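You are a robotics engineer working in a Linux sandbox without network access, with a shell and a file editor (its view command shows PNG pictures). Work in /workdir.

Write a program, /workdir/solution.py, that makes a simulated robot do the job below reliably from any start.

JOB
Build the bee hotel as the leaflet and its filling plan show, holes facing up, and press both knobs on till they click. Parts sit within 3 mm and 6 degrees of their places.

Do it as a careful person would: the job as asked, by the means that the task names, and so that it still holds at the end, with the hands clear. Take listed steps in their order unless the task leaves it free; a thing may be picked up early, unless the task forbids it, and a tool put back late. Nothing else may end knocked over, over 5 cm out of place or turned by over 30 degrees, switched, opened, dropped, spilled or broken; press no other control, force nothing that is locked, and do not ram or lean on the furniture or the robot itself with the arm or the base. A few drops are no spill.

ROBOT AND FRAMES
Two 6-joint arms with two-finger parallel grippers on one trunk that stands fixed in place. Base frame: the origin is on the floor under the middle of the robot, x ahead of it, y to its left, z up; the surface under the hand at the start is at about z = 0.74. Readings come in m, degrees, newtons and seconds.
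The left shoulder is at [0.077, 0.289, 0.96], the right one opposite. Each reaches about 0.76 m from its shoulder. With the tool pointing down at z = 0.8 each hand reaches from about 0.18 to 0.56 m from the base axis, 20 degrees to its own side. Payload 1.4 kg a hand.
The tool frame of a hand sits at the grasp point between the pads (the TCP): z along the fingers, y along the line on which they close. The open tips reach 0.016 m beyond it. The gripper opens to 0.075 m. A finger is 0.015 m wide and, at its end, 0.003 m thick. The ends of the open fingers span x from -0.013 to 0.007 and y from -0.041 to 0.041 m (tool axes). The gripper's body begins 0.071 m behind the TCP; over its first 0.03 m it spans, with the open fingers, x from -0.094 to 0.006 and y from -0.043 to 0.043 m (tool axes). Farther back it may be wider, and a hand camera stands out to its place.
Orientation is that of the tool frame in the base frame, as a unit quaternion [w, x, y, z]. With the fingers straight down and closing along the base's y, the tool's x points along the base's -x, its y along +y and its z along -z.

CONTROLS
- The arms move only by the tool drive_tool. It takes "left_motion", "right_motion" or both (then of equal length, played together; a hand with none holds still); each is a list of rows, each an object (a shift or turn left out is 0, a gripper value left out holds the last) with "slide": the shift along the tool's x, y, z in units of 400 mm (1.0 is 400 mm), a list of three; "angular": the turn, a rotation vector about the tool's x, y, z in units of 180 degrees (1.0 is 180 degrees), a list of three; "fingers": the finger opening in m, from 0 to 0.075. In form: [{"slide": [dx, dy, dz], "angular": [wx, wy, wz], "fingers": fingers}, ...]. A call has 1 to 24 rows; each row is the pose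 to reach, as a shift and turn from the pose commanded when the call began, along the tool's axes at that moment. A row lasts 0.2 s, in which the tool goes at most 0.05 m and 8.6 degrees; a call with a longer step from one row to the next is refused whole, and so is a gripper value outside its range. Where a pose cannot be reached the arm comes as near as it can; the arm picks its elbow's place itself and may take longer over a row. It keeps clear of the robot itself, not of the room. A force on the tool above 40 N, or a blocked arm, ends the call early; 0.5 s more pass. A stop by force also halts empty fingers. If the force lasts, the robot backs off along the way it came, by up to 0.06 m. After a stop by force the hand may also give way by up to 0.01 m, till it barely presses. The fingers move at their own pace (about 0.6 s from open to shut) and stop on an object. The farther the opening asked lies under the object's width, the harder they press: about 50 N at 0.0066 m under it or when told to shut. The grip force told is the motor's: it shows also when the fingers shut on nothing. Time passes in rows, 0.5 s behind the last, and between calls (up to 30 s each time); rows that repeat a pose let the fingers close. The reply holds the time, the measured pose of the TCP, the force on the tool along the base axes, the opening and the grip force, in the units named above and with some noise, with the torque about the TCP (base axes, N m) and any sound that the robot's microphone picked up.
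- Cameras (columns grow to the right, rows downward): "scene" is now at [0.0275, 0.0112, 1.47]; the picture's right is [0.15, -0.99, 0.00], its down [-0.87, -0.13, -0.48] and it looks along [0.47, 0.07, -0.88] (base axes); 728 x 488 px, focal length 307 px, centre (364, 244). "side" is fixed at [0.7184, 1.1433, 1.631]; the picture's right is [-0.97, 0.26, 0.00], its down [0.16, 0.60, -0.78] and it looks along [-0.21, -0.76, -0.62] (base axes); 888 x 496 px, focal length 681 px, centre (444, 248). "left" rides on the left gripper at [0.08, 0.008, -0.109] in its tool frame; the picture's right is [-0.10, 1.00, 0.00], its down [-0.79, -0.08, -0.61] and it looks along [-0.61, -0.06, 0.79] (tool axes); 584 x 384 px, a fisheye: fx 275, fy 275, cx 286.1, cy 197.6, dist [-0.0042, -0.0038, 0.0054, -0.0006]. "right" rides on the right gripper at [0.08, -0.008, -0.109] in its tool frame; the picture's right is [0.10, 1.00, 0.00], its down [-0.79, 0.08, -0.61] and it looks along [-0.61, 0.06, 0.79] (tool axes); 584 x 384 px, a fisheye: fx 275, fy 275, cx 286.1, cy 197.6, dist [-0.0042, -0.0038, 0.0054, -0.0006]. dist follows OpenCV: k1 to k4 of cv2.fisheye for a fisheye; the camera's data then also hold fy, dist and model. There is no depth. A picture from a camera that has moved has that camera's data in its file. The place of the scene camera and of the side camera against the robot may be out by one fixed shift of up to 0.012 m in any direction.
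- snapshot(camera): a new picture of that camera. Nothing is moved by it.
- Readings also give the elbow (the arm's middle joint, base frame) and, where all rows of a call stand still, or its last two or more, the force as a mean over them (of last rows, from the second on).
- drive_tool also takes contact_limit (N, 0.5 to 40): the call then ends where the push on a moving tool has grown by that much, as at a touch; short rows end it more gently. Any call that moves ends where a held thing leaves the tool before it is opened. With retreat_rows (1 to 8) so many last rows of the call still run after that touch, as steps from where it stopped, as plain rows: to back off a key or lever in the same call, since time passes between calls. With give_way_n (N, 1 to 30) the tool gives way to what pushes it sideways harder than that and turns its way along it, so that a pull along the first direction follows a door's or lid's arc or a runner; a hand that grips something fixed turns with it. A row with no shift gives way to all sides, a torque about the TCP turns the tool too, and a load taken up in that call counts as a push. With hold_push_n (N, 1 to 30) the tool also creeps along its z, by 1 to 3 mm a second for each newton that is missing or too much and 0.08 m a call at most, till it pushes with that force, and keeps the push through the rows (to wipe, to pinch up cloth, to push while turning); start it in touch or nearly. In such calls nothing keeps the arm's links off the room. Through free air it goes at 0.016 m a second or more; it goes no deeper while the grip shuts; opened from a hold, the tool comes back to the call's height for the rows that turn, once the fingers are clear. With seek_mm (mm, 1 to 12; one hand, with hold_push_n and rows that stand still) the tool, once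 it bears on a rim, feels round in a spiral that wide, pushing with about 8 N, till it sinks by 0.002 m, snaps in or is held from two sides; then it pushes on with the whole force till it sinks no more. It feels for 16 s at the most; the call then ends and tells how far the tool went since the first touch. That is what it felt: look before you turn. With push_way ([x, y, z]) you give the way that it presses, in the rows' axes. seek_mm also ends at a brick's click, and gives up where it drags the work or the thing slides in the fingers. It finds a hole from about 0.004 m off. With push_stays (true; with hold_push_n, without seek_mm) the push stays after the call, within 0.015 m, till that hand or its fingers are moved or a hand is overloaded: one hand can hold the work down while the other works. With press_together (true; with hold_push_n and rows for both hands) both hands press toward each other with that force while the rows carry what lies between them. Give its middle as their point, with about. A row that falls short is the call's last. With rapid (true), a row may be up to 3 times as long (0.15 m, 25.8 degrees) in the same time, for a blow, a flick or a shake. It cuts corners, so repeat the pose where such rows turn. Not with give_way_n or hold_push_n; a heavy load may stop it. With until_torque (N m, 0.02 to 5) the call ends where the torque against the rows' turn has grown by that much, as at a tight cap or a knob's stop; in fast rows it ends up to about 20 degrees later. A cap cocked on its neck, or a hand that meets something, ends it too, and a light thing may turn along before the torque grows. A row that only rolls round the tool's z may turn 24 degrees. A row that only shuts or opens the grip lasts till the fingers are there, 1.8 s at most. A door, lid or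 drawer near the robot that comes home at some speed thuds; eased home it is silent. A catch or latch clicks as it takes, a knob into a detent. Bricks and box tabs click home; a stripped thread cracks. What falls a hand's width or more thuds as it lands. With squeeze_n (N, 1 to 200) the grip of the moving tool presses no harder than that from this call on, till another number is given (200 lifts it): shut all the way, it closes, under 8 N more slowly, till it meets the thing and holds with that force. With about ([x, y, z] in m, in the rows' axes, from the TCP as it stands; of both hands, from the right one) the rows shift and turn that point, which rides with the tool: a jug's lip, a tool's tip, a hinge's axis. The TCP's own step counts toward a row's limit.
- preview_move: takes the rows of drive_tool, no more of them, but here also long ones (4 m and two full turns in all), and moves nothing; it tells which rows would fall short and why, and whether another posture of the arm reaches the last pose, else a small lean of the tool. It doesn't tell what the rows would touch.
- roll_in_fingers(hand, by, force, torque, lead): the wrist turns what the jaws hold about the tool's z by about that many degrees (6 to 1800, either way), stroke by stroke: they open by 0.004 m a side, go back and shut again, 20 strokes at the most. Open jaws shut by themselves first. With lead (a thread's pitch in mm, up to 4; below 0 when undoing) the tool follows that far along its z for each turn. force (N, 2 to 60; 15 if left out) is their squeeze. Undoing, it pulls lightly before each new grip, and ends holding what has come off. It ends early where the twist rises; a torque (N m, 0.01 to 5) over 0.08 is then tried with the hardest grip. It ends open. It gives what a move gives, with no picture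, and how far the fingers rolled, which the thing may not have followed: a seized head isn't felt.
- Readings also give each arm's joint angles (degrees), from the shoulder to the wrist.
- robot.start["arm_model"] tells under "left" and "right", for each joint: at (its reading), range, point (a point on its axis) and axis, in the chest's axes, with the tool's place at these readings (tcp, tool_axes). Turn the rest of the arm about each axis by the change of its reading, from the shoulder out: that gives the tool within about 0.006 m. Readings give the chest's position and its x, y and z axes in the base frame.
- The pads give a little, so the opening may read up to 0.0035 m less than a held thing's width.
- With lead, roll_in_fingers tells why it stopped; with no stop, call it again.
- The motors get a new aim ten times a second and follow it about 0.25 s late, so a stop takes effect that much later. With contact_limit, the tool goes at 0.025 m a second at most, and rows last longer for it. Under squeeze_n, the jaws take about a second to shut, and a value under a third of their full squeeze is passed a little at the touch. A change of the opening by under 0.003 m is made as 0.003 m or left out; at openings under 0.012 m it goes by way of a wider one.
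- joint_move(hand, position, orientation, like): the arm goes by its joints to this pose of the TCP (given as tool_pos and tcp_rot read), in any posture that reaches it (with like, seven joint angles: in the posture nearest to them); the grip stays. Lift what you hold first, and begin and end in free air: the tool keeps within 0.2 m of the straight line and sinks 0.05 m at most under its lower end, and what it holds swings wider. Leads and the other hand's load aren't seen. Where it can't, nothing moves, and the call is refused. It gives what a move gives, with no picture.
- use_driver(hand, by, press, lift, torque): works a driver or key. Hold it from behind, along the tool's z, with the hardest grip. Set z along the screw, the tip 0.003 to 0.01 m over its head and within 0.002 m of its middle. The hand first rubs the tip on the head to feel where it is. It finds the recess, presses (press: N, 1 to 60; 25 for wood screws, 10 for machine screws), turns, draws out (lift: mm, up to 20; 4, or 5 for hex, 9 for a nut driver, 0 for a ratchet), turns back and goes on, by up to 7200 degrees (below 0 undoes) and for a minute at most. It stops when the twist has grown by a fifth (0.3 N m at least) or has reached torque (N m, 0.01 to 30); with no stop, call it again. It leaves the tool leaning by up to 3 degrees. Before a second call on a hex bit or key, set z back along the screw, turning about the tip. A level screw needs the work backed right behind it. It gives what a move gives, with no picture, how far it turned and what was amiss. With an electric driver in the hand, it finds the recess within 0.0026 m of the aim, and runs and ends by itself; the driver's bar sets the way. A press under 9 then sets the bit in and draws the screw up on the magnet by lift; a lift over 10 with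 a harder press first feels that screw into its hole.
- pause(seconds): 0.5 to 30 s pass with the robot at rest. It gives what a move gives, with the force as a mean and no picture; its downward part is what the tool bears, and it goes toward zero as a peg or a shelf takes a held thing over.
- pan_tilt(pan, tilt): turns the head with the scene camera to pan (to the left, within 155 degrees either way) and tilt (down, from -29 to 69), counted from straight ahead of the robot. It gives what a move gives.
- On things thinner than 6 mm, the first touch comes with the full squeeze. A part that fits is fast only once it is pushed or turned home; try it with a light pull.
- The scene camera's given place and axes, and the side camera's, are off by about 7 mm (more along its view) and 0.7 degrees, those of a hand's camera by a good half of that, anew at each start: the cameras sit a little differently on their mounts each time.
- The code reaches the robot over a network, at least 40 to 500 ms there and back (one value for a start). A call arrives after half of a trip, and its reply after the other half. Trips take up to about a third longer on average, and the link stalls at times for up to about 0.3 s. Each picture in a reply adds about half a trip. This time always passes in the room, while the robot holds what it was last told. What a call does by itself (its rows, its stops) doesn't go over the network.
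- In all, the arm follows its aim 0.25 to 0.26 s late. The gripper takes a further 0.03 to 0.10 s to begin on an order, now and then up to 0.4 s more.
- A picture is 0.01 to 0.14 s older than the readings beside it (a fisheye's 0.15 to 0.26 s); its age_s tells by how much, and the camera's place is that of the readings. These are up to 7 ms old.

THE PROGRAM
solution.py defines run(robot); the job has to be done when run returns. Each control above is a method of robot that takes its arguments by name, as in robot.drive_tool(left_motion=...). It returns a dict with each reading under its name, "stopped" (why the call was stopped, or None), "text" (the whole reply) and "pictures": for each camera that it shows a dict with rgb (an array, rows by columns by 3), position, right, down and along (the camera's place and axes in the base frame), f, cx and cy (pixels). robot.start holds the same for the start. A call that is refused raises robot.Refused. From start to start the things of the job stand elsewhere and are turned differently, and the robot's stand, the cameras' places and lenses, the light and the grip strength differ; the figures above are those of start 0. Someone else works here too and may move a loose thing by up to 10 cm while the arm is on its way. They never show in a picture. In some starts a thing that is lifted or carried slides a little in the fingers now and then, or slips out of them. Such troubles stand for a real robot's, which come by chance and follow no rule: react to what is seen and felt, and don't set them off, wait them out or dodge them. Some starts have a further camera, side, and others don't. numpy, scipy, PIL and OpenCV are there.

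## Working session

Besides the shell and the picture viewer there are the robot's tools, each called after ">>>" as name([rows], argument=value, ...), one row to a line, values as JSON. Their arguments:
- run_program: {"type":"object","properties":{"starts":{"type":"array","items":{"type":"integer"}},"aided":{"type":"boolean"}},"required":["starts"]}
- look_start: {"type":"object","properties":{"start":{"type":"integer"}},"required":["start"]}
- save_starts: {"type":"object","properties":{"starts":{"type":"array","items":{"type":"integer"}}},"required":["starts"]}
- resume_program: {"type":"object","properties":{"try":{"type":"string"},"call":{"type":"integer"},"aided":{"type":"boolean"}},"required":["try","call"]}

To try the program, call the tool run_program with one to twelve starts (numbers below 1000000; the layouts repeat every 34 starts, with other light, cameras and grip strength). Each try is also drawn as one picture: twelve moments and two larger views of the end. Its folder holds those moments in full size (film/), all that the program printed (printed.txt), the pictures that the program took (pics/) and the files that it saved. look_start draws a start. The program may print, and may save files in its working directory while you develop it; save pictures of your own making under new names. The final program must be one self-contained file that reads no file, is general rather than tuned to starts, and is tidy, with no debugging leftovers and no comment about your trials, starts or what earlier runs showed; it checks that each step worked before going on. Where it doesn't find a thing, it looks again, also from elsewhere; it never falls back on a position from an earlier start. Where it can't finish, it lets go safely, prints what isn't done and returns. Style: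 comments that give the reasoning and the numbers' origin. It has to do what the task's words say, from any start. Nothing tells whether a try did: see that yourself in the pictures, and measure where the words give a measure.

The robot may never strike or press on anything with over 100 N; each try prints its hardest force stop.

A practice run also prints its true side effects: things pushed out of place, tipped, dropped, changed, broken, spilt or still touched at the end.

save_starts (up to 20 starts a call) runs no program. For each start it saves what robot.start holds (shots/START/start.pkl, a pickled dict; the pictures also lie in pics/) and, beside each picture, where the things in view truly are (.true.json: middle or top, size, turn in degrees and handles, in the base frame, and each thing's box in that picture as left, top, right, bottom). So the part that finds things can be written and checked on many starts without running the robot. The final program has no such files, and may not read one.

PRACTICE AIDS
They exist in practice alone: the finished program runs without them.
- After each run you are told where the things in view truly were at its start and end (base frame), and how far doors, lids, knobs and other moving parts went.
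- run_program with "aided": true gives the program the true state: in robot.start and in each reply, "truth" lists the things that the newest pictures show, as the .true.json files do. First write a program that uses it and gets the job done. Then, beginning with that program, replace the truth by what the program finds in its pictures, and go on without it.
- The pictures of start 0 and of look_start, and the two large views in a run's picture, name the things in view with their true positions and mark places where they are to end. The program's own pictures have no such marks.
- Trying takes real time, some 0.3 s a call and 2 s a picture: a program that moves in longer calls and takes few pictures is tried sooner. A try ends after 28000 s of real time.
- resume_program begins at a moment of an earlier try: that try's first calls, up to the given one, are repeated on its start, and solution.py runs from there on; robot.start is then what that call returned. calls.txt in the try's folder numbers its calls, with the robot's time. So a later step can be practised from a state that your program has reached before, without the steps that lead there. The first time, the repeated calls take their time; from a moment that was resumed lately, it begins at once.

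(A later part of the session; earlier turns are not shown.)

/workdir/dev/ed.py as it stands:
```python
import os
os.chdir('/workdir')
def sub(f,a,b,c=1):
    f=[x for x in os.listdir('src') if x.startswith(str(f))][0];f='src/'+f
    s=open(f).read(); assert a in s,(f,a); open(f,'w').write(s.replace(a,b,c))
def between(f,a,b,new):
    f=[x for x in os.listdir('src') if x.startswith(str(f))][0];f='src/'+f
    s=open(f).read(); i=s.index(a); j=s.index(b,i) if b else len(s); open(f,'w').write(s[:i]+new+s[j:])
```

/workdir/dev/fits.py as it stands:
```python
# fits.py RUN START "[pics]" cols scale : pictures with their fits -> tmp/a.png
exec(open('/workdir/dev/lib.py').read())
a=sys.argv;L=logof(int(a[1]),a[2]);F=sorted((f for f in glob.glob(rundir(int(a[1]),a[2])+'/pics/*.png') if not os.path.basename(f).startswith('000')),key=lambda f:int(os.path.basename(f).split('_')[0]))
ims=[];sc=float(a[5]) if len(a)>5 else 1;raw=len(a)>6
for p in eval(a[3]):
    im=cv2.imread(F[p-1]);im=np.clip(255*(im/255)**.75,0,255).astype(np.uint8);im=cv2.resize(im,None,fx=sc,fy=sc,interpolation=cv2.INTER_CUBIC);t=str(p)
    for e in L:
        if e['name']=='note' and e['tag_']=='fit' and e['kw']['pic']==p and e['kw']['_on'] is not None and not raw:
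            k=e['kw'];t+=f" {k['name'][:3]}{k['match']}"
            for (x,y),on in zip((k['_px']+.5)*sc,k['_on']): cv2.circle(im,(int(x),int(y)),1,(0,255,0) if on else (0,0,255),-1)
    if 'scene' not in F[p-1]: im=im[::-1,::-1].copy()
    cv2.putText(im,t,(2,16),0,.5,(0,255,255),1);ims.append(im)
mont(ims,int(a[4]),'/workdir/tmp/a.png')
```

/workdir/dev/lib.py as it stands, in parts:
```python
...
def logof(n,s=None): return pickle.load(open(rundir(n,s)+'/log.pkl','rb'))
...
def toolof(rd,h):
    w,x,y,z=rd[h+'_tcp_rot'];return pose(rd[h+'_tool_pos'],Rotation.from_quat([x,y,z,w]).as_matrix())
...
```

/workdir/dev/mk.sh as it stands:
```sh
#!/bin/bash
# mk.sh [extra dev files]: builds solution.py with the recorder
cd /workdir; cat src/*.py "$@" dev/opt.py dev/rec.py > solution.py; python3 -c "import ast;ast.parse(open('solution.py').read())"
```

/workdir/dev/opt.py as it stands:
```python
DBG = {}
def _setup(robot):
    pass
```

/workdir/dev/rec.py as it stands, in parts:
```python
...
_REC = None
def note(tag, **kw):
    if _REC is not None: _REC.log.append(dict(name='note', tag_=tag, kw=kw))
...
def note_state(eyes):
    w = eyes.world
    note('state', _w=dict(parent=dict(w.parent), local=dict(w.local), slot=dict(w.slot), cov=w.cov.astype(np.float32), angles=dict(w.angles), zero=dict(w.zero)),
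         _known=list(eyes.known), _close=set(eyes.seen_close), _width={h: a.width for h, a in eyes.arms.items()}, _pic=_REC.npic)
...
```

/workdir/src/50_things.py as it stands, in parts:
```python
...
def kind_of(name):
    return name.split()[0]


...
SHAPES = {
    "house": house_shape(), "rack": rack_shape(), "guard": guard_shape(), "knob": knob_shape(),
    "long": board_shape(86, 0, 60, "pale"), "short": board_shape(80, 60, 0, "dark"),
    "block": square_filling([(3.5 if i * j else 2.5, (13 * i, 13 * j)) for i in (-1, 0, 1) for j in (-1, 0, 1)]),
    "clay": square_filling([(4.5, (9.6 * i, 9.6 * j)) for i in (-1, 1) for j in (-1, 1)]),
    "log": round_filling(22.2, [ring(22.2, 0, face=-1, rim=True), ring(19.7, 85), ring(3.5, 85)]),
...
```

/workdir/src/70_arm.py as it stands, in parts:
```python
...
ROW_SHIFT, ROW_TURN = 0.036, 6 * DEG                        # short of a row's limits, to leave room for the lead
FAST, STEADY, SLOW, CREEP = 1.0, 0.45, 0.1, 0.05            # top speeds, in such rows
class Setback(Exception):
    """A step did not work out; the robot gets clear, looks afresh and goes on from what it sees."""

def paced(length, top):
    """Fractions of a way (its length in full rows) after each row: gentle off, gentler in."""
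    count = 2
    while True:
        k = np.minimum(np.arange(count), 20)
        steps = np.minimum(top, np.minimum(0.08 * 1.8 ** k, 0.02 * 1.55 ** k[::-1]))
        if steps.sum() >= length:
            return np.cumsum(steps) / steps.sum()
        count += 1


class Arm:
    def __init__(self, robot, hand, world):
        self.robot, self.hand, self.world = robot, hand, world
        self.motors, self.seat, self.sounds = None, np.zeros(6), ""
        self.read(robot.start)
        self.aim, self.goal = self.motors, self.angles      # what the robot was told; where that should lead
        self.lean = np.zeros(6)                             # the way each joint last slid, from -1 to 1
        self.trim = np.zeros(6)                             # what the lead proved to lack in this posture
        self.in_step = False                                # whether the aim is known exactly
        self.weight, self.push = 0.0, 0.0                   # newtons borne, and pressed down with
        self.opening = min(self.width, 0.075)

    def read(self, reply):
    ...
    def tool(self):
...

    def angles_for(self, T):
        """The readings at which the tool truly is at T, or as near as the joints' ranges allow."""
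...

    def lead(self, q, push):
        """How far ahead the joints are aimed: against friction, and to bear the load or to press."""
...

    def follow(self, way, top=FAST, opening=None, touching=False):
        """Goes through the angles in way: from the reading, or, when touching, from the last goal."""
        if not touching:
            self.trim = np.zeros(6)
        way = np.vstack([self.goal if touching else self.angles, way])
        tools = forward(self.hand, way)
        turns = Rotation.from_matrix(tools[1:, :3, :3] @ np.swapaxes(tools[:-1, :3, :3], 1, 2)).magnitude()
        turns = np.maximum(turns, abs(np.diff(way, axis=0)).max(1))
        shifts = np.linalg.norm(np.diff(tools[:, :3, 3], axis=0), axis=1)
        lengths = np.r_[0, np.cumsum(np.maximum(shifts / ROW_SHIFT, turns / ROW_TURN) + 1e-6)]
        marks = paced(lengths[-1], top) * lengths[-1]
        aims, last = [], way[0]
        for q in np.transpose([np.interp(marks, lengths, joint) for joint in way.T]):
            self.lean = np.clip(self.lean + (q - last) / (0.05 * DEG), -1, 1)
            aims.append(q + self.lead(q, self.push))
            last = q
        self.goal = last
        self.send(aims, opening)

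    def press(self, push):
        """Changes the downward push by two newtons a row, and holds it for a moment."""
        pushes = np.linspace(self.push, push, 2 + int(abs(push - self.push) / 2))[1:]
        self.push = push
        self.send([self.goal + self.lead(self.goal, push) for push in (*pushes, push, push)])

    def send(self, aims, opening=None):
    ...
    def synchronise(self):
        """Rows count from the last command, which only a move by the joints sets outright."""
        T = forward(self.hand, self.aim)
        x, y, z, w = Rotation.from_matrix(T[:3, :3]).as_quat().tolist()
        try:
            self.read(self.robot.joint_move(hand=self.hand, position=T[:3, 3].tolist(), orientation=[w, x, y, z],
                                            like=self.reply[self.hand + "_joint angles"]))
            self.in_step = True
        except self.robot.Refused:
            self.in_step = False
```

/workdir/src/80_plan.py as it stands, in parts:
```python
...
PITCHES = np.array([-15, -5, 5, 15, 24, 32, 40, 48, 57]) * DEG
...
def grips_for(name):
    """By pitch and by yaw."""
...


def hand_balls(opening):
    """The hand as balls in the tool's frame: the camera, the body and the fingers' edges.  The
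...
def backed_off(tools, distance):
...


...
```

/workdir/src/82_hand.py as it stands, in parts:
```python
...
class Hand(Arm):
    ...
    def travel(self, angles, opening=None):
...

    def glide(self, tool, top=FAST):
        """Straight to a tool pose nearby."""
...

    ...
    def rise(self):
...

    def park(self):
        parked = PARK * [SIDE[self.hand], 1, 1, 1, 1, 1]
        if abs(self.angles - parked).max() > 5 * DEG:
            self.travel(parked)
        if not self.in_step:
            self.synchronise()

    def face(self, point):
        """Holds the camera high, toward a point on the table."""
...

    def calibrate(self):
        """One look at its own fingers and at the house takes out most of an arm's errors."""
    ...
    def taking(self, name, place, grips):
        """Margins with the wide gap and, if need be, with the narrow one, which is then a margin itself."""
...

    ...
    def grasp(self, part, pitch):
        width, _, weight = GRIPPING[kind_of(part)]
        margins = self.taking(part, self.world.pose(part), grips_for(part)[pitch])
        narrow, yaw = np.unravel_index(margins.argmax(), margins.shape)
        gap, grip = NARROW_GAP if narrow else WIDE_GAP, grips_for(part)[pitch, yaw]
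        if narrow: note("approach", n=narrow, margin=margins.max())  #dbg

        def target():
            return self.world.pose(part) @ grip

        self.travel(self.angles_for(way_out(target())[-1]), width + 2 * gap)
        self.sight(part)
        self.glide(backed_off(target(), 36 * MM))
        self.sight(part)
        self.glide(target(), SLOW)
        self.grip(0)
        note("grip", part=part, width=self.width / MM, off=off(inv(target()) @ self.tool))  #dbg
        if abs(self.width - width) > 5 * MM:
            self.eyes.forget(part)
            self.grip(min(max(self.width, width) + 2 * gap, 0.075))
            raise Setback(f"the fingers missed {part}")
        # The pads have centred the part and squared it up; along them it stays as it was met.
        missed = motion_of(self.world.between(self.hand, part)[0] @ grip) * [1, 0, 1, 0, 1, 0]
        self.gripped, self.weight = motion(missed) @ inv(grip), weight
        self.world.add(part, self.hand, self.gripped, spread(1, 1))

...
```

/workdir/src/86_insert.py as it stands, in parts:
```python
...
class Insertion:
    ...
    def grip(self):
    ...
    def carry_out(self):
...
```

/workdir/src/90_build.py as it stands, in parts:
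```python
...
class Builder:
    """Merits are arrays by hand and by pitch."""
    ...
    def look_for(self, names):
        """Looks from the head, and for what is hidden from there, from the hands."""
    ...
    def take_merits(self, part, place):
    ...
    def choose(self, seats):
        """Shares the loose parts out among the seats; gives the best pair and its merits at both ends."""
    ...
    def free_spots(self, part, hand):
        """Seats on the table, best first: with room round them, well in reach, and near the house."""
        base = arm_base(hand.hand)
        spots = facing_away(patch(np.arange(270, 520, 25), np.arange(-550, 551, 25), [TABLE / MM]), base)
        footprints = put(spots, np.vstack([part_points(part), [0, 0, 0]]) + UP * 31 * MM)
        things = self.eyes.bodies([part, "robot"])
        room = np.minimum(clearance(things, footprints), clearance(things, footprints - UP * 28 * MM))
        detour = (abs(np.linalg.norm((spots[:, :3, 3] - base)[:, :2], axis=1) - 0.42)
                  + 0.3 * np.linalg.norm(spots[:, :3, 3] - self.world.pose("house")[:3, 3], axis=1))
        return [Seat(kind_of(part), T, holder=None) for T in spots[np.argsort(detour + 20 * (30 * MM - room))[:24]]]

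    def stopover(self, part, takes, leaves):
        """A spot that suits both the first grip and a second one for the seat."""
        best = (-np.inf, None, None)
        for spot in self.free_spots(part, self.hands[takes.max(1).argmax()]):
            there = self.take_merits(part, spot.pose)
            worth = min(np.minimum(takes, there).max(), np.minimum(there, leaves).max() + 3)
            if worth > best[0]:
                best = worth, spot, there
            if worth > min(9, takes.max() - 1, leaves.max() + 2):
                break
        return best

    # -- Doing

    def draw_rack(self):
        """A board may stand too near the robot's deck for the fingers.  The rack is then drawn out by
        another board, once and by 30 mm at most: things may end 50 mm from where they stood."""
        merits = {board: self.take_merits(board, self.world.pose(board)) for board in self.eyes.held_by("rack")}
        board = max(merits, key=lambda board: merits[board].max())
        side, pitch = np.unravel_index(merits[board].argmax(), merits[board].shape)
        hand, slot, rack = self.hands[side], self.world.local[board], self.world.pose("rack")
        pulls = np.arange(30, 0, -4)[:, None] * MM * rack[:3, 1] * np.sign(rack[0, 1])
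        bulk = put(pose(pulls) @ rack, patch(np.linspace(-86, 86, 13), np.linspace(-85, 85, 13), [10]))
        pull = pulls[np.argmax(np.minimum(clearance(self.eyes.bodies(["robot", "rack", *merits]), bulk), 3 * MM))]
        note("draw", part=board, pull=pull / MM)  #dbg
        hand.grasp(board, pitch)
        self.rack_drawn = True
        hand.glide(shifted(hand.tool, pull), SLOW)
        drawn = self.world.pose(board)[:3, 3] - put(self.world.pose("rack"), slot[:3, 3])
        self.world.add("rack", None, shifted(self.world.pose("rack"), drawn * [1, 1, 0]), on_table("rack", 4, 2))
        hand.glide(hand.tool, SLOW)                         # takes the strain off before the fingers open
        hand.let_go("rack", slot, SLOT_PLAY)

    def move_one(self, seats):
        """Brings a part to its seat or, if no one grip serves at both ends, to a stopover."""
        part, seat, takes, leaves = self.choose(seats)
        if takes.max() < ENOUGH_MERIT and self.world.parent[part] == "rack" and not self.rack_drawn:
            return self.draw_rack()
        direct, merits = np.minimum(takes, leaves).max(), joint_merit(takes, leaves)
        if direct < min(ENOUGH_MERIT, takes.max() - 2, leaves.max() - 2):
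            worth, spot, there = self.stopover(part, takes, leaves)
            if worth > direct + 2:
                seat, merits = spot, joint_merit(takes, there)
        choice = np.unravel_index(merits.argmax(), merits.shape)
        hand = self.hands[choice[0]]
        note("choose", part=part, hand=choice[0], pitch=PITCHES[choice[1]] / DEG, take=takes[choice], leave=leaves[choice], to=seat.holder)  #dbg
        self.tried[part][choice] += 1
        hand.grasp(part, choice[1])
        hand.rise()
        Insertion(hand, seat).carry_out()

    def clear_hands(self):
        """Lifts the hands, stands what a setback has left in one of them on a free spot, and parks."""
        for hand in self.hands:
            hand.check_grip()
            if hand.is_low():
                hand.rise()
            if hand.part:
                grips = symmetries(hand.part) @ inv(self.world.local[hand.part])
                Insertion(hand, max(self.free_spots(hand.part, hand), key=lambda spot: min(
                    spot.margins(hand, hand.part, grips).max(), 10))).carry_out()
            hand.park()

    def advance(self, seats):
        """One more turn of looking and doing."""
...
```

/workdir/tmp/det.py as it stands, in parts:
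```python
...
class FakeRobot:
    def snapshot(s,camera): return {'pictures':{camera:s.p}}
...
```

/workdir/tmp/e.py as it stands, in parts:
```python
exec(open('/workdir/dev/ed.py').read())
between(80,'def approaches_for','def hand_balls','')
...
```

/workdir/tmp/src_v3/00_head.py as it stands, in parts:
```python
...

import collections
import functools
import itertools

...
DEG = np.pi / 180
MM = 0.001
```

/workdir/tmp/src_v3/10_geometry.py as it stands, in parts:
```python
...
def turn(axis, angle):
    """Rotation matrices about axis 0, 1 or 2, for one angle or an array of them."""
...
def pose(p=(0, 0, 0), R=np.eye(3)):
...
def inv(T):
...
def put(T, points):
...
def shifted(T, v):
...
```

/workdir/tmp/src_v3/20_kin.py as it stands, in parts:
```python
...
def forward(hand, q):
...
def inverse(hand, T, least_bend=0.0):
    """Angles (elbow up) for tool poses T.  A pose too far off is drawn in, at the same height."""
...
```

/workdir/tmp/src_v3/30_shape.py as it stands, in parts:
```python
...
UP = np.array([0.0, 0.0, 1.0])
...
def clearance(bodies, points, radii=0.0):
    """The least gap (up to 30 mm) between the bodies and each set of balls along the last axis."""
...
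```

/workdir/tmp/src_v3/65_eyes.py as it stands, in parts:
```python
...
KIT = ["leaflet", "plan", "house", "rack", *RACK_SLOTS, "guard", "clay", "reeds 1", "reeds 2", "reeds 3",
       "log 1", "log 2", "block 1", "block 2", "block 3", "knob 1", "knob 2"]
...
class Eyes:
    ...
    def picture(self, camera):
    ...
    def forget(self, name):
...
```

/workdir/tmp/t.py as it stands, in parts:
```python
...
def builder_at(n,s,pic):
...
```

```bash
cd /workdir && cat dev/x_entry.py | head -60; cat dev/stat.py; cat shots/0/pics/000_scene.true.json | head -c 1500; ls runs/019_start104 runs/019_start104/film | head -30
```

```text
VARIANTS = {"long": [ENTRIES["long"][1],
    [(-2.5, -3, 5, 4.5, 22, 0), (-2.5, -3, -4, 4.5, 22, 0), (0, 7, -7, 4.5, 22, 0.8), (7, 7, -8, 4.5, 22, 1.6), (7, 6, -8, -0.3, 22, 1.6), (7, 7, -9, -0.6, 22, -0.7), (4, 5, -13, 0, 10, -0.2), (0, 0, -20, 0, 0, 0)],
    [(-2.5, -3.5, 5, 4.5, 28, 0), (-2.5, -3.5, -4, 4.5, 28, 0), (0, 5, -7, 4.5, 28, 0.6), (6, 5, -8, 4.5, 28, 1.2), (6, 3, -8, 0, 28, 1.2), (6, 5, -9, -0.3, 24, -0.7), (3, 3, -12, 0, 12, -0.2), (0, 0, -20, 0, 0, 0)]]}


def corners(ins):
    T = inv(ins.place()) @ ins.world.pose(ins.part) @ inv(ins.spin); sx, sy = ins.sides
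    P = put(T, np.array([[86 * sx, 6 * sy, 0], [-86 * sx, 6 * sy, 0]]) * MM) / MM * [sx, sy, 1] - [[86, 6, 60], [-86, 6, 60]]
    return np.r_[P.ravel(), np.arcsin(T[1, 2]) / DEG * sy]


def run(robot):
    b = Builder(robot); rng = np.random.default_rng(int(robot.start["left_tool_pos"][0] * 1e4))
    for h in b.hands: h.park()
    robot.pan_tilt(pan=0, tilt=60); b.look_for(KIT)
    while b.uncalibrated:
        b.uncalibrated[0].calibrate(); b.uncalibrated.pop(0).park()
    for title, N in (("long dividers", 24),):
        seats = b.steps[title]
        for last in (0, 1):
            empty = [s for s in seats if not s.filled]
            if not empty: break
            try:
                b.look_for(["house"])
                part, seat, takes, leaves = b.choose(empty)
                m = joint_merit(takes, leaves); c = np.unravel_index(m.argmax(), m.shape); hand = b.hands[c[0]]
                note("choose", part=part, hand=c[0], pitch=PITCHES[c[1]] / DEG, take=takes[c], leave=leaves[c])
                hand.grasp(part, c[1]); hand.rise()
                for trial in range(N // 2):
                    V = VARIANTS[seat.kind]; ins = Insertion(hand, seat); v = trial % len(V)
                    d = rng.normal(size=6) * [.7, .7, .7, .3, .3, .3]
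                    ins.keys = np.array(V[v]) + d
                    if ins.hover(trial // len(V) % 2):
                        tr = [corners(ins)]
                        for key in ins.keys[1:]:
                            ins.lead_through([key], CREEP); tr.append(corners(ins))
                        note("trace", _tr=np.array(tr), _keys=ins.keys)
                        h = ins.height()
                        if h < -12 and seat.kind == "short":
                            ins.lead_through([d + [0, 0, -42, 0, 0, 0]], SLOW); h = ins.height()
                        note("trial", kind=seat.kind, v=v, h=float(h), d=d, sides=ins.sides, off=off(inv(ins.place()) @ b.world.pose(part) @ inv(ins.spin)))
                    b.world.loosen("house", spread((1, 1, 0), (0, 0, 0.5)))
                    hand.rise()
                Insertion(hand, seat).carry_out(); hand.park()
            except Setback as e:
                note("SETBACK", text=str(e)); print(e)
                b.clear_hands()
        if not all(s.filled for s in seats): return
# stat.py RUN : per start, per part: wiggles (w), stuck attempts, setbacks
import sys,pickle,glob,numpy as np
for d in sorted(glob.glob(f'/workdir/runs/{int(sys.argv[1]):03d}_start*'),key=lambda d:int(d.split('start')[1])):
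    try: L=pickle.load(open(d+'/log.pkl','rb'))
    except Exception: print(d,'no log');continue
    out=[]
    for e in L:
        if e['name']!='note': continue
        k=e['kw'];t=e['tag_']
        if t=='choose': out.append(' '+k['part'][:2]+k['part'][-1])
        elif t=='wiggle': out.append('w')
        elif t=='retry': out.append('R')
        elif t=='SETBACK': out.append('['+k['text'][:38]+']')
        elif t=='EXC': out.append(' EXC '+k['text'].strip().splitlines()[-1][:80])
    T=[e['rep']['time'] for e in L if 'rep' in e and 'time' in e['rep']]
    print(d.split('start')[1],f'{T[-1]:.0f}s',''.join(out))
{"time_s": 0.0, "things": [{"name": "long divider", "centre": [0.337, -0.184, 0.776], "size": [0.172, 0.012, 0.06], "yaw": -97.0, "tilt": 0, "foot_top_z": [0.746, 0.806], "box": [426, 262, 506, 293]}, {"name": "short divider", "centre": [0.422, -0.195, 0.776], "size": [0.16, 0.012, 0.06], "yaw": -97.0, "tilt": 0, "foot_top_z": [0.746, 0.806], "box": [435, 232, 504, 261]}, {"name": "long divider", "centre": [0.379, -0.19, 0.776], "size": [0.172, 0.012, 0.06], "yaw": -97.0, "tilt": 0, "foot_top_z": [0.746, 0.806], "box": [430, 246, 500, 277]}, {"name": "short divider", "centre": [0.465, -0.201, 0.776], "size": [0.16, 0.012, 0.06], "yaw": -97.0, "tilt": 0, "foot_top_z": [0.746, 0.806], "box": [437, 217, 498, 244]}, {"name": "drilled block", "centre": [0.592, -0.358, 0.782], "size": [0.044, 0.044, 0.085], "yaw": 135.0, "tilt": 0, "foot_top_z": [0.74, 0.825], "box": [527, 181, 549, 212]}, {"name": "clay block", "centre": [0.533, 0.27, 0.782], "size": [0.044, 0.044, 0.085], "yaw": -15.0, "tilt": 0, "foot_top_z": [0.74, 0.825], "box": [285, 169, 302, 200]}, {"name": "drilled block", "centre": [0.298, -0.368, 0.782], "size": [0.044, 0.044, 0.085], "yaw": 44.0, "tilt":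 0, "foot_top_z": [0.74, 0.825], "box": [525, 285, 572, 322]}, {"name": "reed bundle", "centre": [0.487, -0.397, 0.782], "size": [0.044, 0.044, 0.085], "yaw": 177.0, "tilt": 0, "foot_top_z": [0.74, 0.825], "box": [532, 218, 568, 249]}, {"name": "drilled log", "centre": [0.267, -0.095, 0.783], "size": [0.043, 0.043, 0.085runs/019_start104:
calls.txt
film
film.png
log.pkl
pics
printed.txt
solution.py

runs/019_start104/film:
00_0s.png
01_58s.png
02_115s.png
03_200s.png
04_321s.png
05_479s.png
06_789s.png
07_896s.png
08_1033s.png
09_1214s.png
10_1349s.png
11_1532s.png
```

```bash
cd /workdir && cat > tmp/k91.py <<'E'
exec(open('/workdir/tmp/t.py').read().split("if __name__=='__main__':\n    print([x")[0])
L=logof(19,91);call=0
for e in L[1:]:
    if e['name']!='note':
        call+=1
        if 466<=call<=497 and 'rep' in e and 'right_width' in e['rep']:
            r=e['rep'];h='right' if call>467 else 'left';T=toolof(r,h);print(call,e['name'],(T[:3,3]*1000).round(0),(inverse(h,T)/DEG).round(1),len(e['kw'].get(h+'_motion',[])))
b=builder_at(19,91,110);print(b.world.pose('knob 2')[:3,3],b.world.zero['right']/DEG, b.world.zero['left']/DEG)
h=b.hands[1]
for p in (4,5,6,7):
    g=grips_for('knob 2')[p];m=h.taking('knob 2',b.world.pose('knob 2'),g);i=m[0].argmax();T=b.world.pose('knob 2')@g[i];print(PITCHES[p]/DEG,m.max(1).round(1),(inverse('right',T)/DEG).round(1),(h.angles_for(T)/DEG).round(1),(h.angles_for(backed_off(T,.036))/DEG).round(1))
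print(b.world.pose('house')[:3,3])
E
python3 tmp/k91.py
```

```text
467 drive_tool [ 232.  552. 1017.] [ 59.4  11.9  -7.6  -7.3 -17.5 -45.8] 24
468 drive_tool [  18. -528. 1057.] [-100.3  -10.     5.    -9.7   -0.2   -0.3] 0
470 drive_tool [ 515. -213.  988.] [ 13.   41.5 -44.6  -5.  -20.5 -80.2] 24
471 drive_tool [356. 156. 910.] [  62.    65.3  -68.9   -1.9  -29.5 -114.9] 19
474 joint_move [356. 156. 909.] [  61.9   65.1  -68.3   -2.2  -29.5 -114.8] 0
475 drive_tool [ 403. -481. 1031.] [-27.1  24.3 -27.9  -7.  -13.3 -52.1] 24
476 drive_tool [  19. -530. 1058.] [-100.2   -9.9    4.9  -10.     0.2    0.2] 20
478 drive_tool [ 434. -175.  947.] [ 20.8  19.6  -1.3 -34.7 -14.2 -35.4] 24
479 drive_tool [329.  37. 907.] [ 54.3  27.5  -3.1 -41.2 -18.1 -45.2] 14
481 drive_tool [379.  44. 795.] [ 49.6  43.3  -1.8 -59.9 -16.7 -40.6] 14
483 drive_tool [386.  48. 773.] [ 49.4  47.6  -4.2 -61.3 -16.8 -40.2] 13
484 drive_tool [393.  51. 780.] [ 49.   47.2  -5.  -61.5 -16.5 -39.3] 3
485 drive_tool [392.  55. 782.] [ 49.3  47.   -4.9 -62.  -16.3 -39.2] 3
486 drive_tool [332.  44. 909.] [ 54.6  27.7  -3.5 -42.6 -18.2 -44.6] 17
487 drive_tool [ 230. -545. 1024.] [-54.3   0.8   3.2 -20.2  -5.4 -13.8] 24
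488 drive_tool [  19. -530. 1057.] [-100.1  -10.1    5.2  -10.4    0.2    0.3] 15
490 drive_tool [ 518. -215.  987.] [ 12.6  41.9 -45.   -5.3 -20.5 -80. ] 24
491 drive_tool [358. 152. 899.] [  61.7   63.9  -63.6   -4.5  -29.9 -115.2] 19
493 drive_tool [388.  62. 793.] [  54.    66.9  -45.2  -11.4  -31.6 -110.7] 15
495 drive_tool [396.  51. 771.] [  52.4   65.3  -37.2  -19.8  -31.8 -108.3] 17
496 drive_tool [398.  51. 771.] [  52.3   65.4  -37.4  -19.8  -31.9 -107.9] 3
497 drive_tool [431.  91. 937.] [  52.2   60.9  -65.9   -3.1  -32.2 -107.9] 21
[0.3933 0.0504 0.74  ] [ 0.3591  0.2309  0.0146 -0.2078  0.8455  1.2344] [ 1.289   0.5743 -0.8712  2.0263 -0.9472 -1.699 ]
24.0 [4.7] [ 48.8  49.4  -4.2 -63.9 -15.3 -38. ] [ 48.5  49.2  -4.3 -63.6 -16.2 -39.3] [ 49.7  43.4  -2.  -59.8 -16.6 -40.5]
32.0 [5.8] [  52.8   66.8  -37.8  -20.1  -30.9 -107. ] [  52.4   66.5  -37.8  -19.9  -31.7 -108.2] [  54.6   66.7  -45.1  -11.5  -31.4 -110.7]
40.0 [11.5] [ 55.8  61.1 -24.3 -34.6 -40.  -93.3] [ 55.4  60.8 -24.4 -34.4 -40.8 -94.5] [ 58.2  59.3 -28.  -26.9 -40.7 -98.1]
48.0 [0.7 0.7] [ 58.3  64.  -27.1 -31.3 -47.8 -97.5] [ 58.   63.8 -27.1 -31.1 -48.6 -98.8] [  61.1   63.4  -32.1  -22.4  -48.2 -103.4]
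[ 0.4574 -0.0948  0.7407]
```

```bash
cd /workdir && cat >> tmp/k91.py <<'E'
print('---')
for pic,q in ((110,[49.4,47.6,-4.2,-61.3,-16.8,-40.2]),(110,[49,47.2,-5,-61.5,-16.5,-39.3]),(113,[52.4,65.3,-37.2,-19.8,-31.8,-108.3])):
    b=builder_at(19,91,pic);T=forward('right',np.array(q)*DEG+b.world.zero['right']);P,R=hand_balls(0.042)
    for n in ('house','guard','knob 1'):
        bod=[(SHAPES[kind_of(n)],b.world.pose(n))];g=clearance(bod,put(T,P)[:,None])-R;i=g.argmin();print(n,(g[i]*1000).round(1),P[i]*1000,R[i])
    for n,pts in (('guard',[[118,11,12],[118,-11,12],[-118,11,12],[-118,-11,12],[89,89,1],[89,-89,1],[-89,89,1],[-89,-89,1]]),('knob 1',[[0,0,23]]),('house',[[-95,95,68],[-11,117,104],[11,117,104]])):
        X=put(inv(T)@b.world.pose(n),np.array(pts)*MM)/MM;print(n,X[np.linalg.norm(X,axis=1)<230].round(0).tolist())
E
python3 tmp/k91.py | sed -n '/---/,$p'; python3 dev/fits.py 19 91 "[109,110,113]" 3 1 raw
```

```text
---
house 3.0 [  80.    0. -110.] 0.027
guard 3.0 [  80.    0. -110.] 0.027
knob 1 3.0 [  80.    0. -110.] 0.027
guard [[-108.0, -40.0, -46.0], [-89.0, -37.0, -56.0], [-168.0, -79.0, -1.0], [-12.0, -56.0, -83.0]]
knob 1 [[-107.0, -52.0, -73.0]]
house [[10.0, -49.0, -45.0], [-84.0, -39.0, -43.0], [-103.0, -42.0, -35.0]]
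house 3.0 [  80.    0. -110.] 0.027
guard 3.0 [  80.    0. -110.] 0.027
knob 1 3.0 [  80.    0. -110.] 0.027
guard [[-100.0, -42.0, -41.0], [-81.0, -39.0, -51.0], [-159.0, -81.0, 4.0], [-4.0, -56.0, -80.0]]
knob 1 [[-99.0, -53.0, -69.0]]
house [[19.0, -50.0, -43.0], [-75.0, -40.0, -39.0], [-95.0, -43.0, -30.0]]
house 3.0 [  80.    0. -110.] 0.027
guard 3.0 [  80.    0. -110.] 0.027
knob 1 3.0 [  80.    0. -110.] 0.027
guard [[-108.0, 42.0, -39.0], [-98.0, 25.0, -47.0], [-159.0, 86.0, 12.0], [-74.0, -55.0, -56.0]]
knob 1 [[-125.0, 26.0, -58.0]]
house [[-44.0, -57.0, -24.0], [-92.0, 24.0, -35.0], [-103.0, 41.0, -28.0]]
```

View /workdir/tmp/a.png

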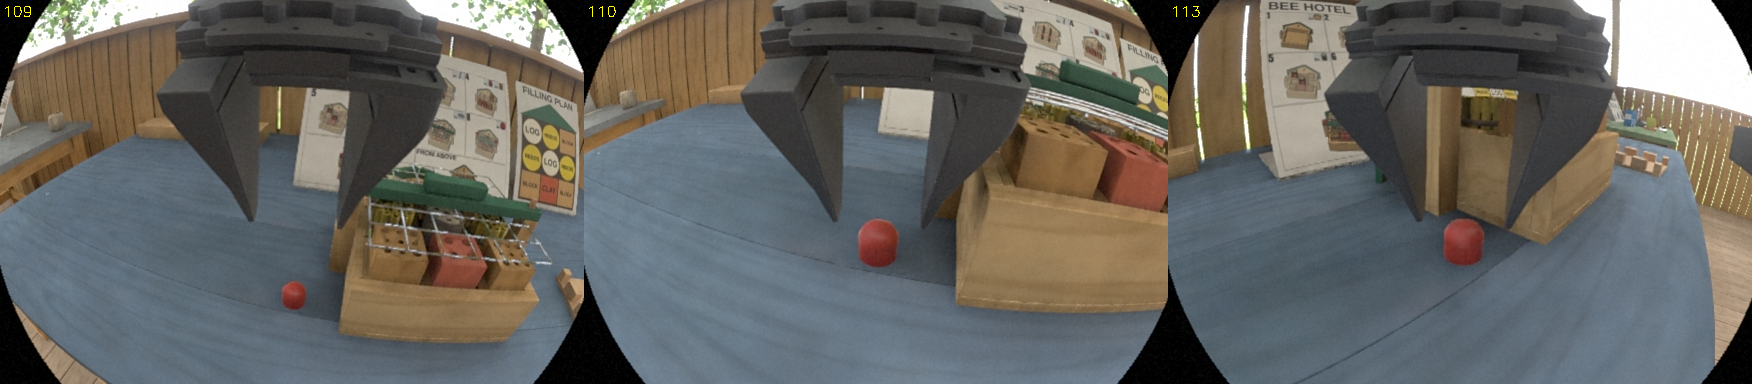

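```bash
cd /workdir && cat > tmp/slid.py <<'E'
import sys,pickle,glob,numpy as np
np.set_printoptions(precision=0,suppress=True)
for n in sys.argv[1:]:
  for d in sorted(glob.glob(f'/workdir/runs/{int(n):03d}_start*')):
    try: L=pickle.load(open(d+'/log.pkl','rb'))
    except Exception: continue
    cur=None;rows=[]
    for e in L:
        if e['name']!='note': continue
        k=e['kw'];t=e['tag_']
        if t=='grip': cur=[k['part'],[],''];rows.append(cur)
        elif cur and t=='held': cur[1].append(k['off'])
        elif cur and t in('wiggle','retry','SETBACK','placed'): cur[2]+=t[0]
    for p,h,o in rows:
        if h and max(abs(x[2]) for x in h[:2])>3.5: print(d[-12:],p,[(round(x[2]),round(x[4])) for x in h[:4]],o[:12])
E
python3 tmp/slid.py 16 17 18 19 | head -60
```

```text
/016_start59 long 2 [(1, 0), (-4, 0), (-5, 0), (-4, 0)] wwp
/016_start61 long 1 [(-6, 0), (-6, 0), (-6, 0), (-6, 0)] wp
/016_start80 long 1 [(-6, 1), (-5, 0), (-5, 1), (-5, 1)] wwrwp
019_start103 long 1 [(-5, 0), (-5, 0)] p
019_start103 short 2 [(-4, 0), (-4, -1)] p
019_start104 long 1 [(-16, 0), (-16, 0), (-18, -12), (-2, 0)] wwrwwrwwrwwr
019_start104 block 3 [(-16, -9)] SSSS
019_start105 short 1 [(-10, 0), (-10, 0)] wp
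019_start105 log 2 [(9, 6), (8, 5), (4, 8), (2, 6)] wwrwpSSSSS
019_start108 long 1 [(-7, 1), (-7, 0)] p
/019_start95 long 1 [(-7, 0), (-7, 0)] p
/019_start95 short 1 [(-4, 0), (-5, 0)] p
/019_start95 clay [(-5, -1), (-6, -1)] p
```

```bash
cd /workdir && cp -r src tmp/src_v4 && cat > tmp/e1.py <<'E'
exec(open('/workdir/dev/ed.py').read())
sub(70,'''def paced(length, top):''','''def strides(hand, way):
    """The length of each step of a way in the joints, in full rows."""
    tools = forward(hand, way)
    turns = Rotation.from_matrix(tools[1:, :3, :3] @ np.swapaxes(tools[:-1, :3, :3], 1, 2)).magnitude()
    turns = np.maximum(turns, abs(np.diff(way, axis=0)).max(1))
    shifts = np.linalg.norm(np.diff(tools[:, :3, 3], axis=0), axis=1)
    return np.maximum(shifts / ROW_SHIFT, turns / ROW_TURN) + 1e-6


def paced(length, top):''')
between(70,'''        tools = forward(self.hand, way)
        turns = Rotation''','''    def press(self''','''        lengths = np.r_[0, np.cumsum(strides(self.hand, way))]
        marks = paced(lengths[-1], top) * lengths[-1]
        aims, self.goal = [self.aim], way[0]
        for q in np.transpose([np.interp(marks, lengths, joint) for joint in way.T]):
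            self.lean = np.clip(self.lean + (q - self.goal) / (0.05 * DEG), -1, 1)
            aim, self.goal = q + self.lead(q, self.push), q
            # Where a joint turns back its lead changes sides, and the row may grow too long.
            rows = 1 + int(strides(self.hand, np.array([aims[-1], aim]))[0] / 1.3)
            aims.extend(np.linspace(aims[-1], aim, rows + 1)[1:])
        self.send(aims[1:], opening)

''')
sub(82,'''        self.glide(target(), SLOW)
        self.grip(0)
''','''        self.glide(target(), SLOW)
        if np.linalg.norm(self.tool[:3, 3] - target()[:3, 3]) > 8 * MM:        # thrice the usual miss
            raise Setback(f"something keeps the hand from {part}")
        self.grip(0)
''')
between(90,'''        hand.glide(shifted(hand.tool, pull), SLOW)
''','''        drawn = self''','''        wanted = hand.angles_for(shifted(hand.tool, pull))
        for _ in range(3):                                  # the arm yields by 20 mm before the rack's 4 N do
            hand.follow([hand.goal + wanted - hand.angles], SLOW, touching=True)
''')
between(90,'''    def stopover(self''','''    # -- Doing''','''    def stopover(self, part, takes, leaves):
        """A spot that suits both the first grip and a second one for the seat, and the merits there."""
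        best = (-np.inf, None, None)
        for spot in self.free_spots(part, self.hands[takes.max(1).argmax()]):
            there = self.take_merits(part, spot.pose)
            loss = max(min(ends.max(), 10) - np.minimum(ends, there).max() for ends in (takes, leaves))
            if -loss > best[0]:
                best = -loss, spot, there
            if loss < 1:
                break
        return best[1:]

''')
sub(90,'''            worth, spot, there = self.stopover(part, takes, leaves)
            if worth > direct + 2:''','''            spot, there = self.stopover(part, takes, leaves)
            if min(np.minimum(ends, there).max() for ends in (takes, leaves)) > direct + 1:''')
sub(90,'np.arange(270, 520, 25), np.arange(-550, 551, 25)','np.arange(270, 560, 35), np.arange(-560, 561, 35)')
sub(90,'[:24]]]','[:30]]]')
E
python3 tmp/e1.py && dev/mk.sh && cat > tmp/k2.py <<'E'
exec(open('/workdir/tmp/t.py').read().split("if __name__=='__main__':\n    print([x")[0])
b=builder_at(19,91,100);b.steps['knobs'][0].filled=True
for i in (0,1):
    seats=[b.steps['knobs'][i]];t=time.time();part,seat,takes,leaves=b.choose(seats);print(part,takes.round(0),leaves.round(0),sep='\n');spot,there=b.stopover(part,takes,leaves);print(spot.pose[:3,3],there.round(0),time.time()-t)
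E
python3 tmp/k2.py
```

```text
knob 2
[[-13. -12. -12. -12. -12. -12.   1.   5. -13.]
 [-13. -13. -12. -12. -12. -13. -13. -13. -13.]]
[[  6.   6.   3.   7.   7.   3.  -6. -14. -23.]
 [  6.   6.  -5.   7.   6.   2.  -6. -14. -23.]]
[0.41 0.07 0.74] [[ 12.  12.   5.   7.  10.  13.  12.   5.  -4.]
 [  7.   3.   3.   7.  10.  13.  12.   5. -20.]] 0.9012389183044434
knob 2
[[-13. -12. -12. -12. -12. -12.   1.   5. -13.]
 [-13. -13. -12. -12. -12. -13. -13. -13. -13.]]
[[-13. -12. -12. -12. -12. -16. -25.  -7. -18.]
 [ 13.  13.  14.  14.  14.   9.   1.  -7. -17.]]
[0.41 0.07 0.74] [[ 12.  12.   5.   7.  10.  13.  12.   5.  -4.]
 [  7.   3.   3.   7.  10.  13.  12.   5. -20.]] 0.7404639720916748
```

```bash
cd /workdir && for s in 104 105 108; do python3 dev/show.py 19 $s 200 700 at,trim,held,hover | cut -c1-130 | grep -A14 -m1 "left the tool" ; echo; done
```

```text
333 SHORT stopped in row 8 (left hand): the held thing left the tool; the commanded pose is now the 
333 SETBACK the left arm's move was cut short (stopped in row 8 (left hand): the held thing left the tool)
337 p65s block1:0.60
337 choose block 2 hand=1 pitch=15.0 take=14.0 leave=14.0 to=house
339 p66r block2:0.95
341 p67r block2:0.92
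343 grip block 2 width=43.6 [-3.5 -2.3 4.0 0.1 -0.2 -0.1]
347 p68r block2:0.91 house:0.89
349 p69r block2:0.84 house:0.85
358 p70r house:0.84 block2:0.87
358 placed block 2 [-0.1 -0.4 -0.3 0.4 -0.3 0.1]
361 choose block 3 hand=1 pitch=15.0 take=14.0 leave=14.0 to=house
363 p72r block3:0.96
365 p73r block3:0.92
367 grip block 3 width=43.6 [-3.3 -2.7 3.1 0.1 -0.3 -0.1]

264 SHORT stopped in row 11 (right hand): the held thing left the tool; the commanded pose is now th
264 SETBACK the right arm's move was cut short (stopped in row 11 (right hand): the held thing left the tool)
267 missing ['log 2']
269 missing ['log 2']
271 p66l log2:0.56
273 choose log 1 hand=0 pitch=40.0 take=-3.1 leave=13.2 to=house
276 p67l log1:0.98 log2:0.76
278 p68l log1:0.00
278 SETBACK log 1 is not where it was
282 p69s log1:1.00
282 choose log 2 hand=0 pitch=40.0 take=13.2 leave=13.2 to=house
285 p70l log2:0.96 log1:0.41
287 p71l log2:0.99 log1:0.00
290 grip log 2 width=42.4 [2.6 4.7 0.4 -0.2 0.3 -0.0]
293 p72l log2:0.58 house:0.89

216 SHORT stopped in row 10 (left hand): the held thing left the tool; the commanded pose is now the
216 SETBACK the left arm's move was cut short (stopped in row 10 (left hand): the held thing left the tool)
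219 p52s block1:0.56
219 choose block 1 hand=1 pitch=15.0 take=-11.9 leave=14.0 to=house
222 p53r block1:0.30
222 SETBACK block 1 is not where it was
225 p54s block1:0.56
225 choose block 1 hand=1 pitch=24.0 take=-12.2 leave=13.7 to=house
228 p55r block1:0.33*
228 SETBACK block 1 is not where it was
231 missing ['block 1']
233 p57l block1:0.57
234 choose block 1 hand=1 pitch=32.0 take=-12.4 leave=13.5 to=house
237 p58r block1:0.32*
237 SETBACK block 1 is not where it was
```

```bash
cd /workdir && python3 - <<'E'
import pickle,glob,numpy as np
np.set_printoptions(precision=1,suppress=True)
for d in sorted(glob.glob('runs/019_start*')):
    L=pickle.load(open(d+'/log.pkl','rb'));o=[]
    for e in L:
        if e['name']=='note' and e['tag_']=='choose': h='lr'[e['kw']['hand']]
        if e['name']=='note' and e['tag_']=='grip': o.append(h+'%.0f'%np.linalg.norm(e['kw']['off'][:3]))
        if e['name']=='note' and e['tag_']=='SHORT':
            o.append('!'+('S' if 'left the' in e['kw']['text'] else ''))
            if d.endswith('104') and 'S' in o[-1]: txt=e['kw']['_text']
    print(d[-3:],' '.join(o))
print(txt[:260])
E
```

```text
102 r1 r2 r2 r1 l1 r2 l0 r4 l1 l2 l2 r2 r3 l1 l2 l2
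103 r1 r1 !S r2 r1 r2 l4 l1 r2 r1 l2 r2 r1 r2 r2 l2 l3 l2
104 r2 r3 r2 r3 r2 r2 l1 l1 !S r6 r5 !S l178 l7
105 r1 r2 r1 r1 r4 r1 l3 l1 r2 r2 !S l5
106 r0 r2 r1 r2 l2 r3 r1 l2 l1 l1 r1 r2 r1 l1 l1 l2
107 l1 l2 l2 r1 l1 r2 l2 r1 l2 r1 r1 l3 r2 l1 l1 l1
108 r1 r2 r2 r2 l1 r1 r1 l1 !S
111 r1 r1 r0 r1 r1 l1 r2 r1 l1 r1 r2 r1 r2 l1 l1 l2
115 r1 r0 ! ! ! ! ! ! !
t91 r2 r2 r2 r1 r1 r4 l3 l1 l2 r1 l1 r1 r4 r3 r2 l2 l2 ! r17 r6
t93 r1 r0 r1 r0 l0 l1 r1 r1 l4 l1 r1 r1 r1 l1 l2 l1
t95 r1 r1 r1 r1 l1 r1 l1 r1 l1 r1 l2 r1 r1 l1 l0 l2
time: 1262.3
left_tool_pos: [0.0176, 0.5278, 1.0567]
left_tcp_rot: [-0.083, 0.761, -0.636, -0.098]
left_wrist_force: [0.4, -0.1, -0.3]
left_torque: [-0.01, -0.03, 0.01]
left_width: 0.0
left_grip_force: 38.4
left_joint angles: [-100.6, -10.1, 0.0, 95.3, 80.0, 8
```

```bash
cd /workdir && python3 - <<'E'
import pickle,glob,numpy as np
L=pickle.load(open('runs/019_start104/log.pkl','rb'))
for e in L:
    if 'rep' in e and e['rep'].get('stopped'): print(e['rep']['stopped'])
E
```

```text
stopped in row 8 (left hand): the held thing left the tool; the commanded pose is now the measured one
stopped in row 9 (right hand): the held thing left the tool; the commanded pose is now the measured one
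```

```bash
cd /workdir && cat > tmp/e2.py <<'E'
exec(open('/workdir/dev/ed.py').read())
sub(70,'''        self.in_step = False                                # whether the aim is known exactly
''','')
between(70,'''        try:
            self.read(self.robot.joint_move''','\n\n\n' if False else None,'''        with contextlib.suppress(self.robot.Refused):       # the aim is then off by the lead, till next time
            self.read(self.robot.joint_move(hand=self.hand, position=T[:3, 3].tolist(), orientation=[w, x, y, z],
                                            like=self.reply[self.hand + "_joint angles"]))


''')
sub(00,'import collections\n','import collections\nimport contextlib\n')
sub(82,'''        if not self.in_step:
            self.synchronise()
''','')
sub(90,'''.max(), 10))).carry_out()
            hand.park()
''','''.max(), 10))).carry_out()
            hand.park()
            hand.synchronise()                              # a stop of either arm resets the aims of both
''')
E
sed -i 's/^sub(00,/sub("00",/' tmp/e2.py; python3 tmp/e2.py && cat > dev/x_drop.py <<'E'


def run(robot):
    b = Builder(robot); rng = np.random.default_rng(int(robot.start["left_tool_pos"][0] * 1e4))
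    b.clear_hands(); robot.pan_tilt(pan=0, tilt=60); b.look_for(KIT)
    while b.uncalibrated:
        b.uncalibrated[0].calibrate(); b.uncalibrated.pop(0).park()
    names = list(rng.permutation([n for n in KIT[4:] if n in b.eyes.known]))[:10]
    for part in names:
        try:
            b.clear_hands()
            m = b.take_merits(part, b.world.pose(part)); c = np.unravel_index(m.argmax(), m.shape); hand = b.hands[c[0]]
            if m.max() < 4: continue
            b.eyes.picture("scene")
            at = b.world.pose(part)[:3, 3]
            hand.grasp(part, c[1]); hand.rise()
            mode = rng.choice(["low", "low", "way", "house"])
            house = b.world.pose("house")[:3, 3]
            t = dict(low=0, way=rng.uniform(0.1, 0.6), house=rng.uniform(0.8, 1))[mode]
            T = shifted(hand.tool, (house - at) * [t, t, 0] - UP * (0.06 if mode == "low" else 0))
            T = T @ pose(R=turn(0, rng.normal() * 12 * DEG) @ turn(1, rng.normal() * 12 * DEG))
            if mode == "low": hand.glide(T)
            else: hand.travel(hand.angles_for(T))
            note("drop", part=part, mode=mode, at=b.world.pose(part)[:3, 3] / MM)
            near = b.world.pose(part)[:3, 3]
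            hand.grip(0.06 if kind_of(part) not in ("long", "short", "guard") else 0.03)
            b.eyes.forget(part); hand.weight = 0
            b.clear_hands()
            rep = robot.snapshot(camera="scene"); note_state(b.eyes)
            key = dict(block="drilled block", log="log", reeds="reed", clay="clay").get(kind_of(part), kind_of(part))
            tr = rep["truth"]; tr = tr["things"] if isinstance(tr, dict) else tr
            same = [x for x in tr if key in x["name"]]
            if not same: note("gone", part=part); continue
            x = min(same, key=lambda x: np.linalg.norm(np.subtract(x["centre"], near)[:2]))
            note("fell", part=part, centre=np.array(x["centre"]) / MM, tilt=x.get("tilt"), yaw=x.get("yaw"), pic=_REC.npic)
            if x.get("tilt", 0) > 20 or x["foot_top_z"][0] > 0.75:
                hand.face(np.array(x["centre"])); b.eyes.picture(hand.hand)
        except Setback as e:
            note("SETBACK", text=str(e))
    b.clear_hands()
E
dev/mk.sh dev/x_drop.py
```

```text
(no output)
```

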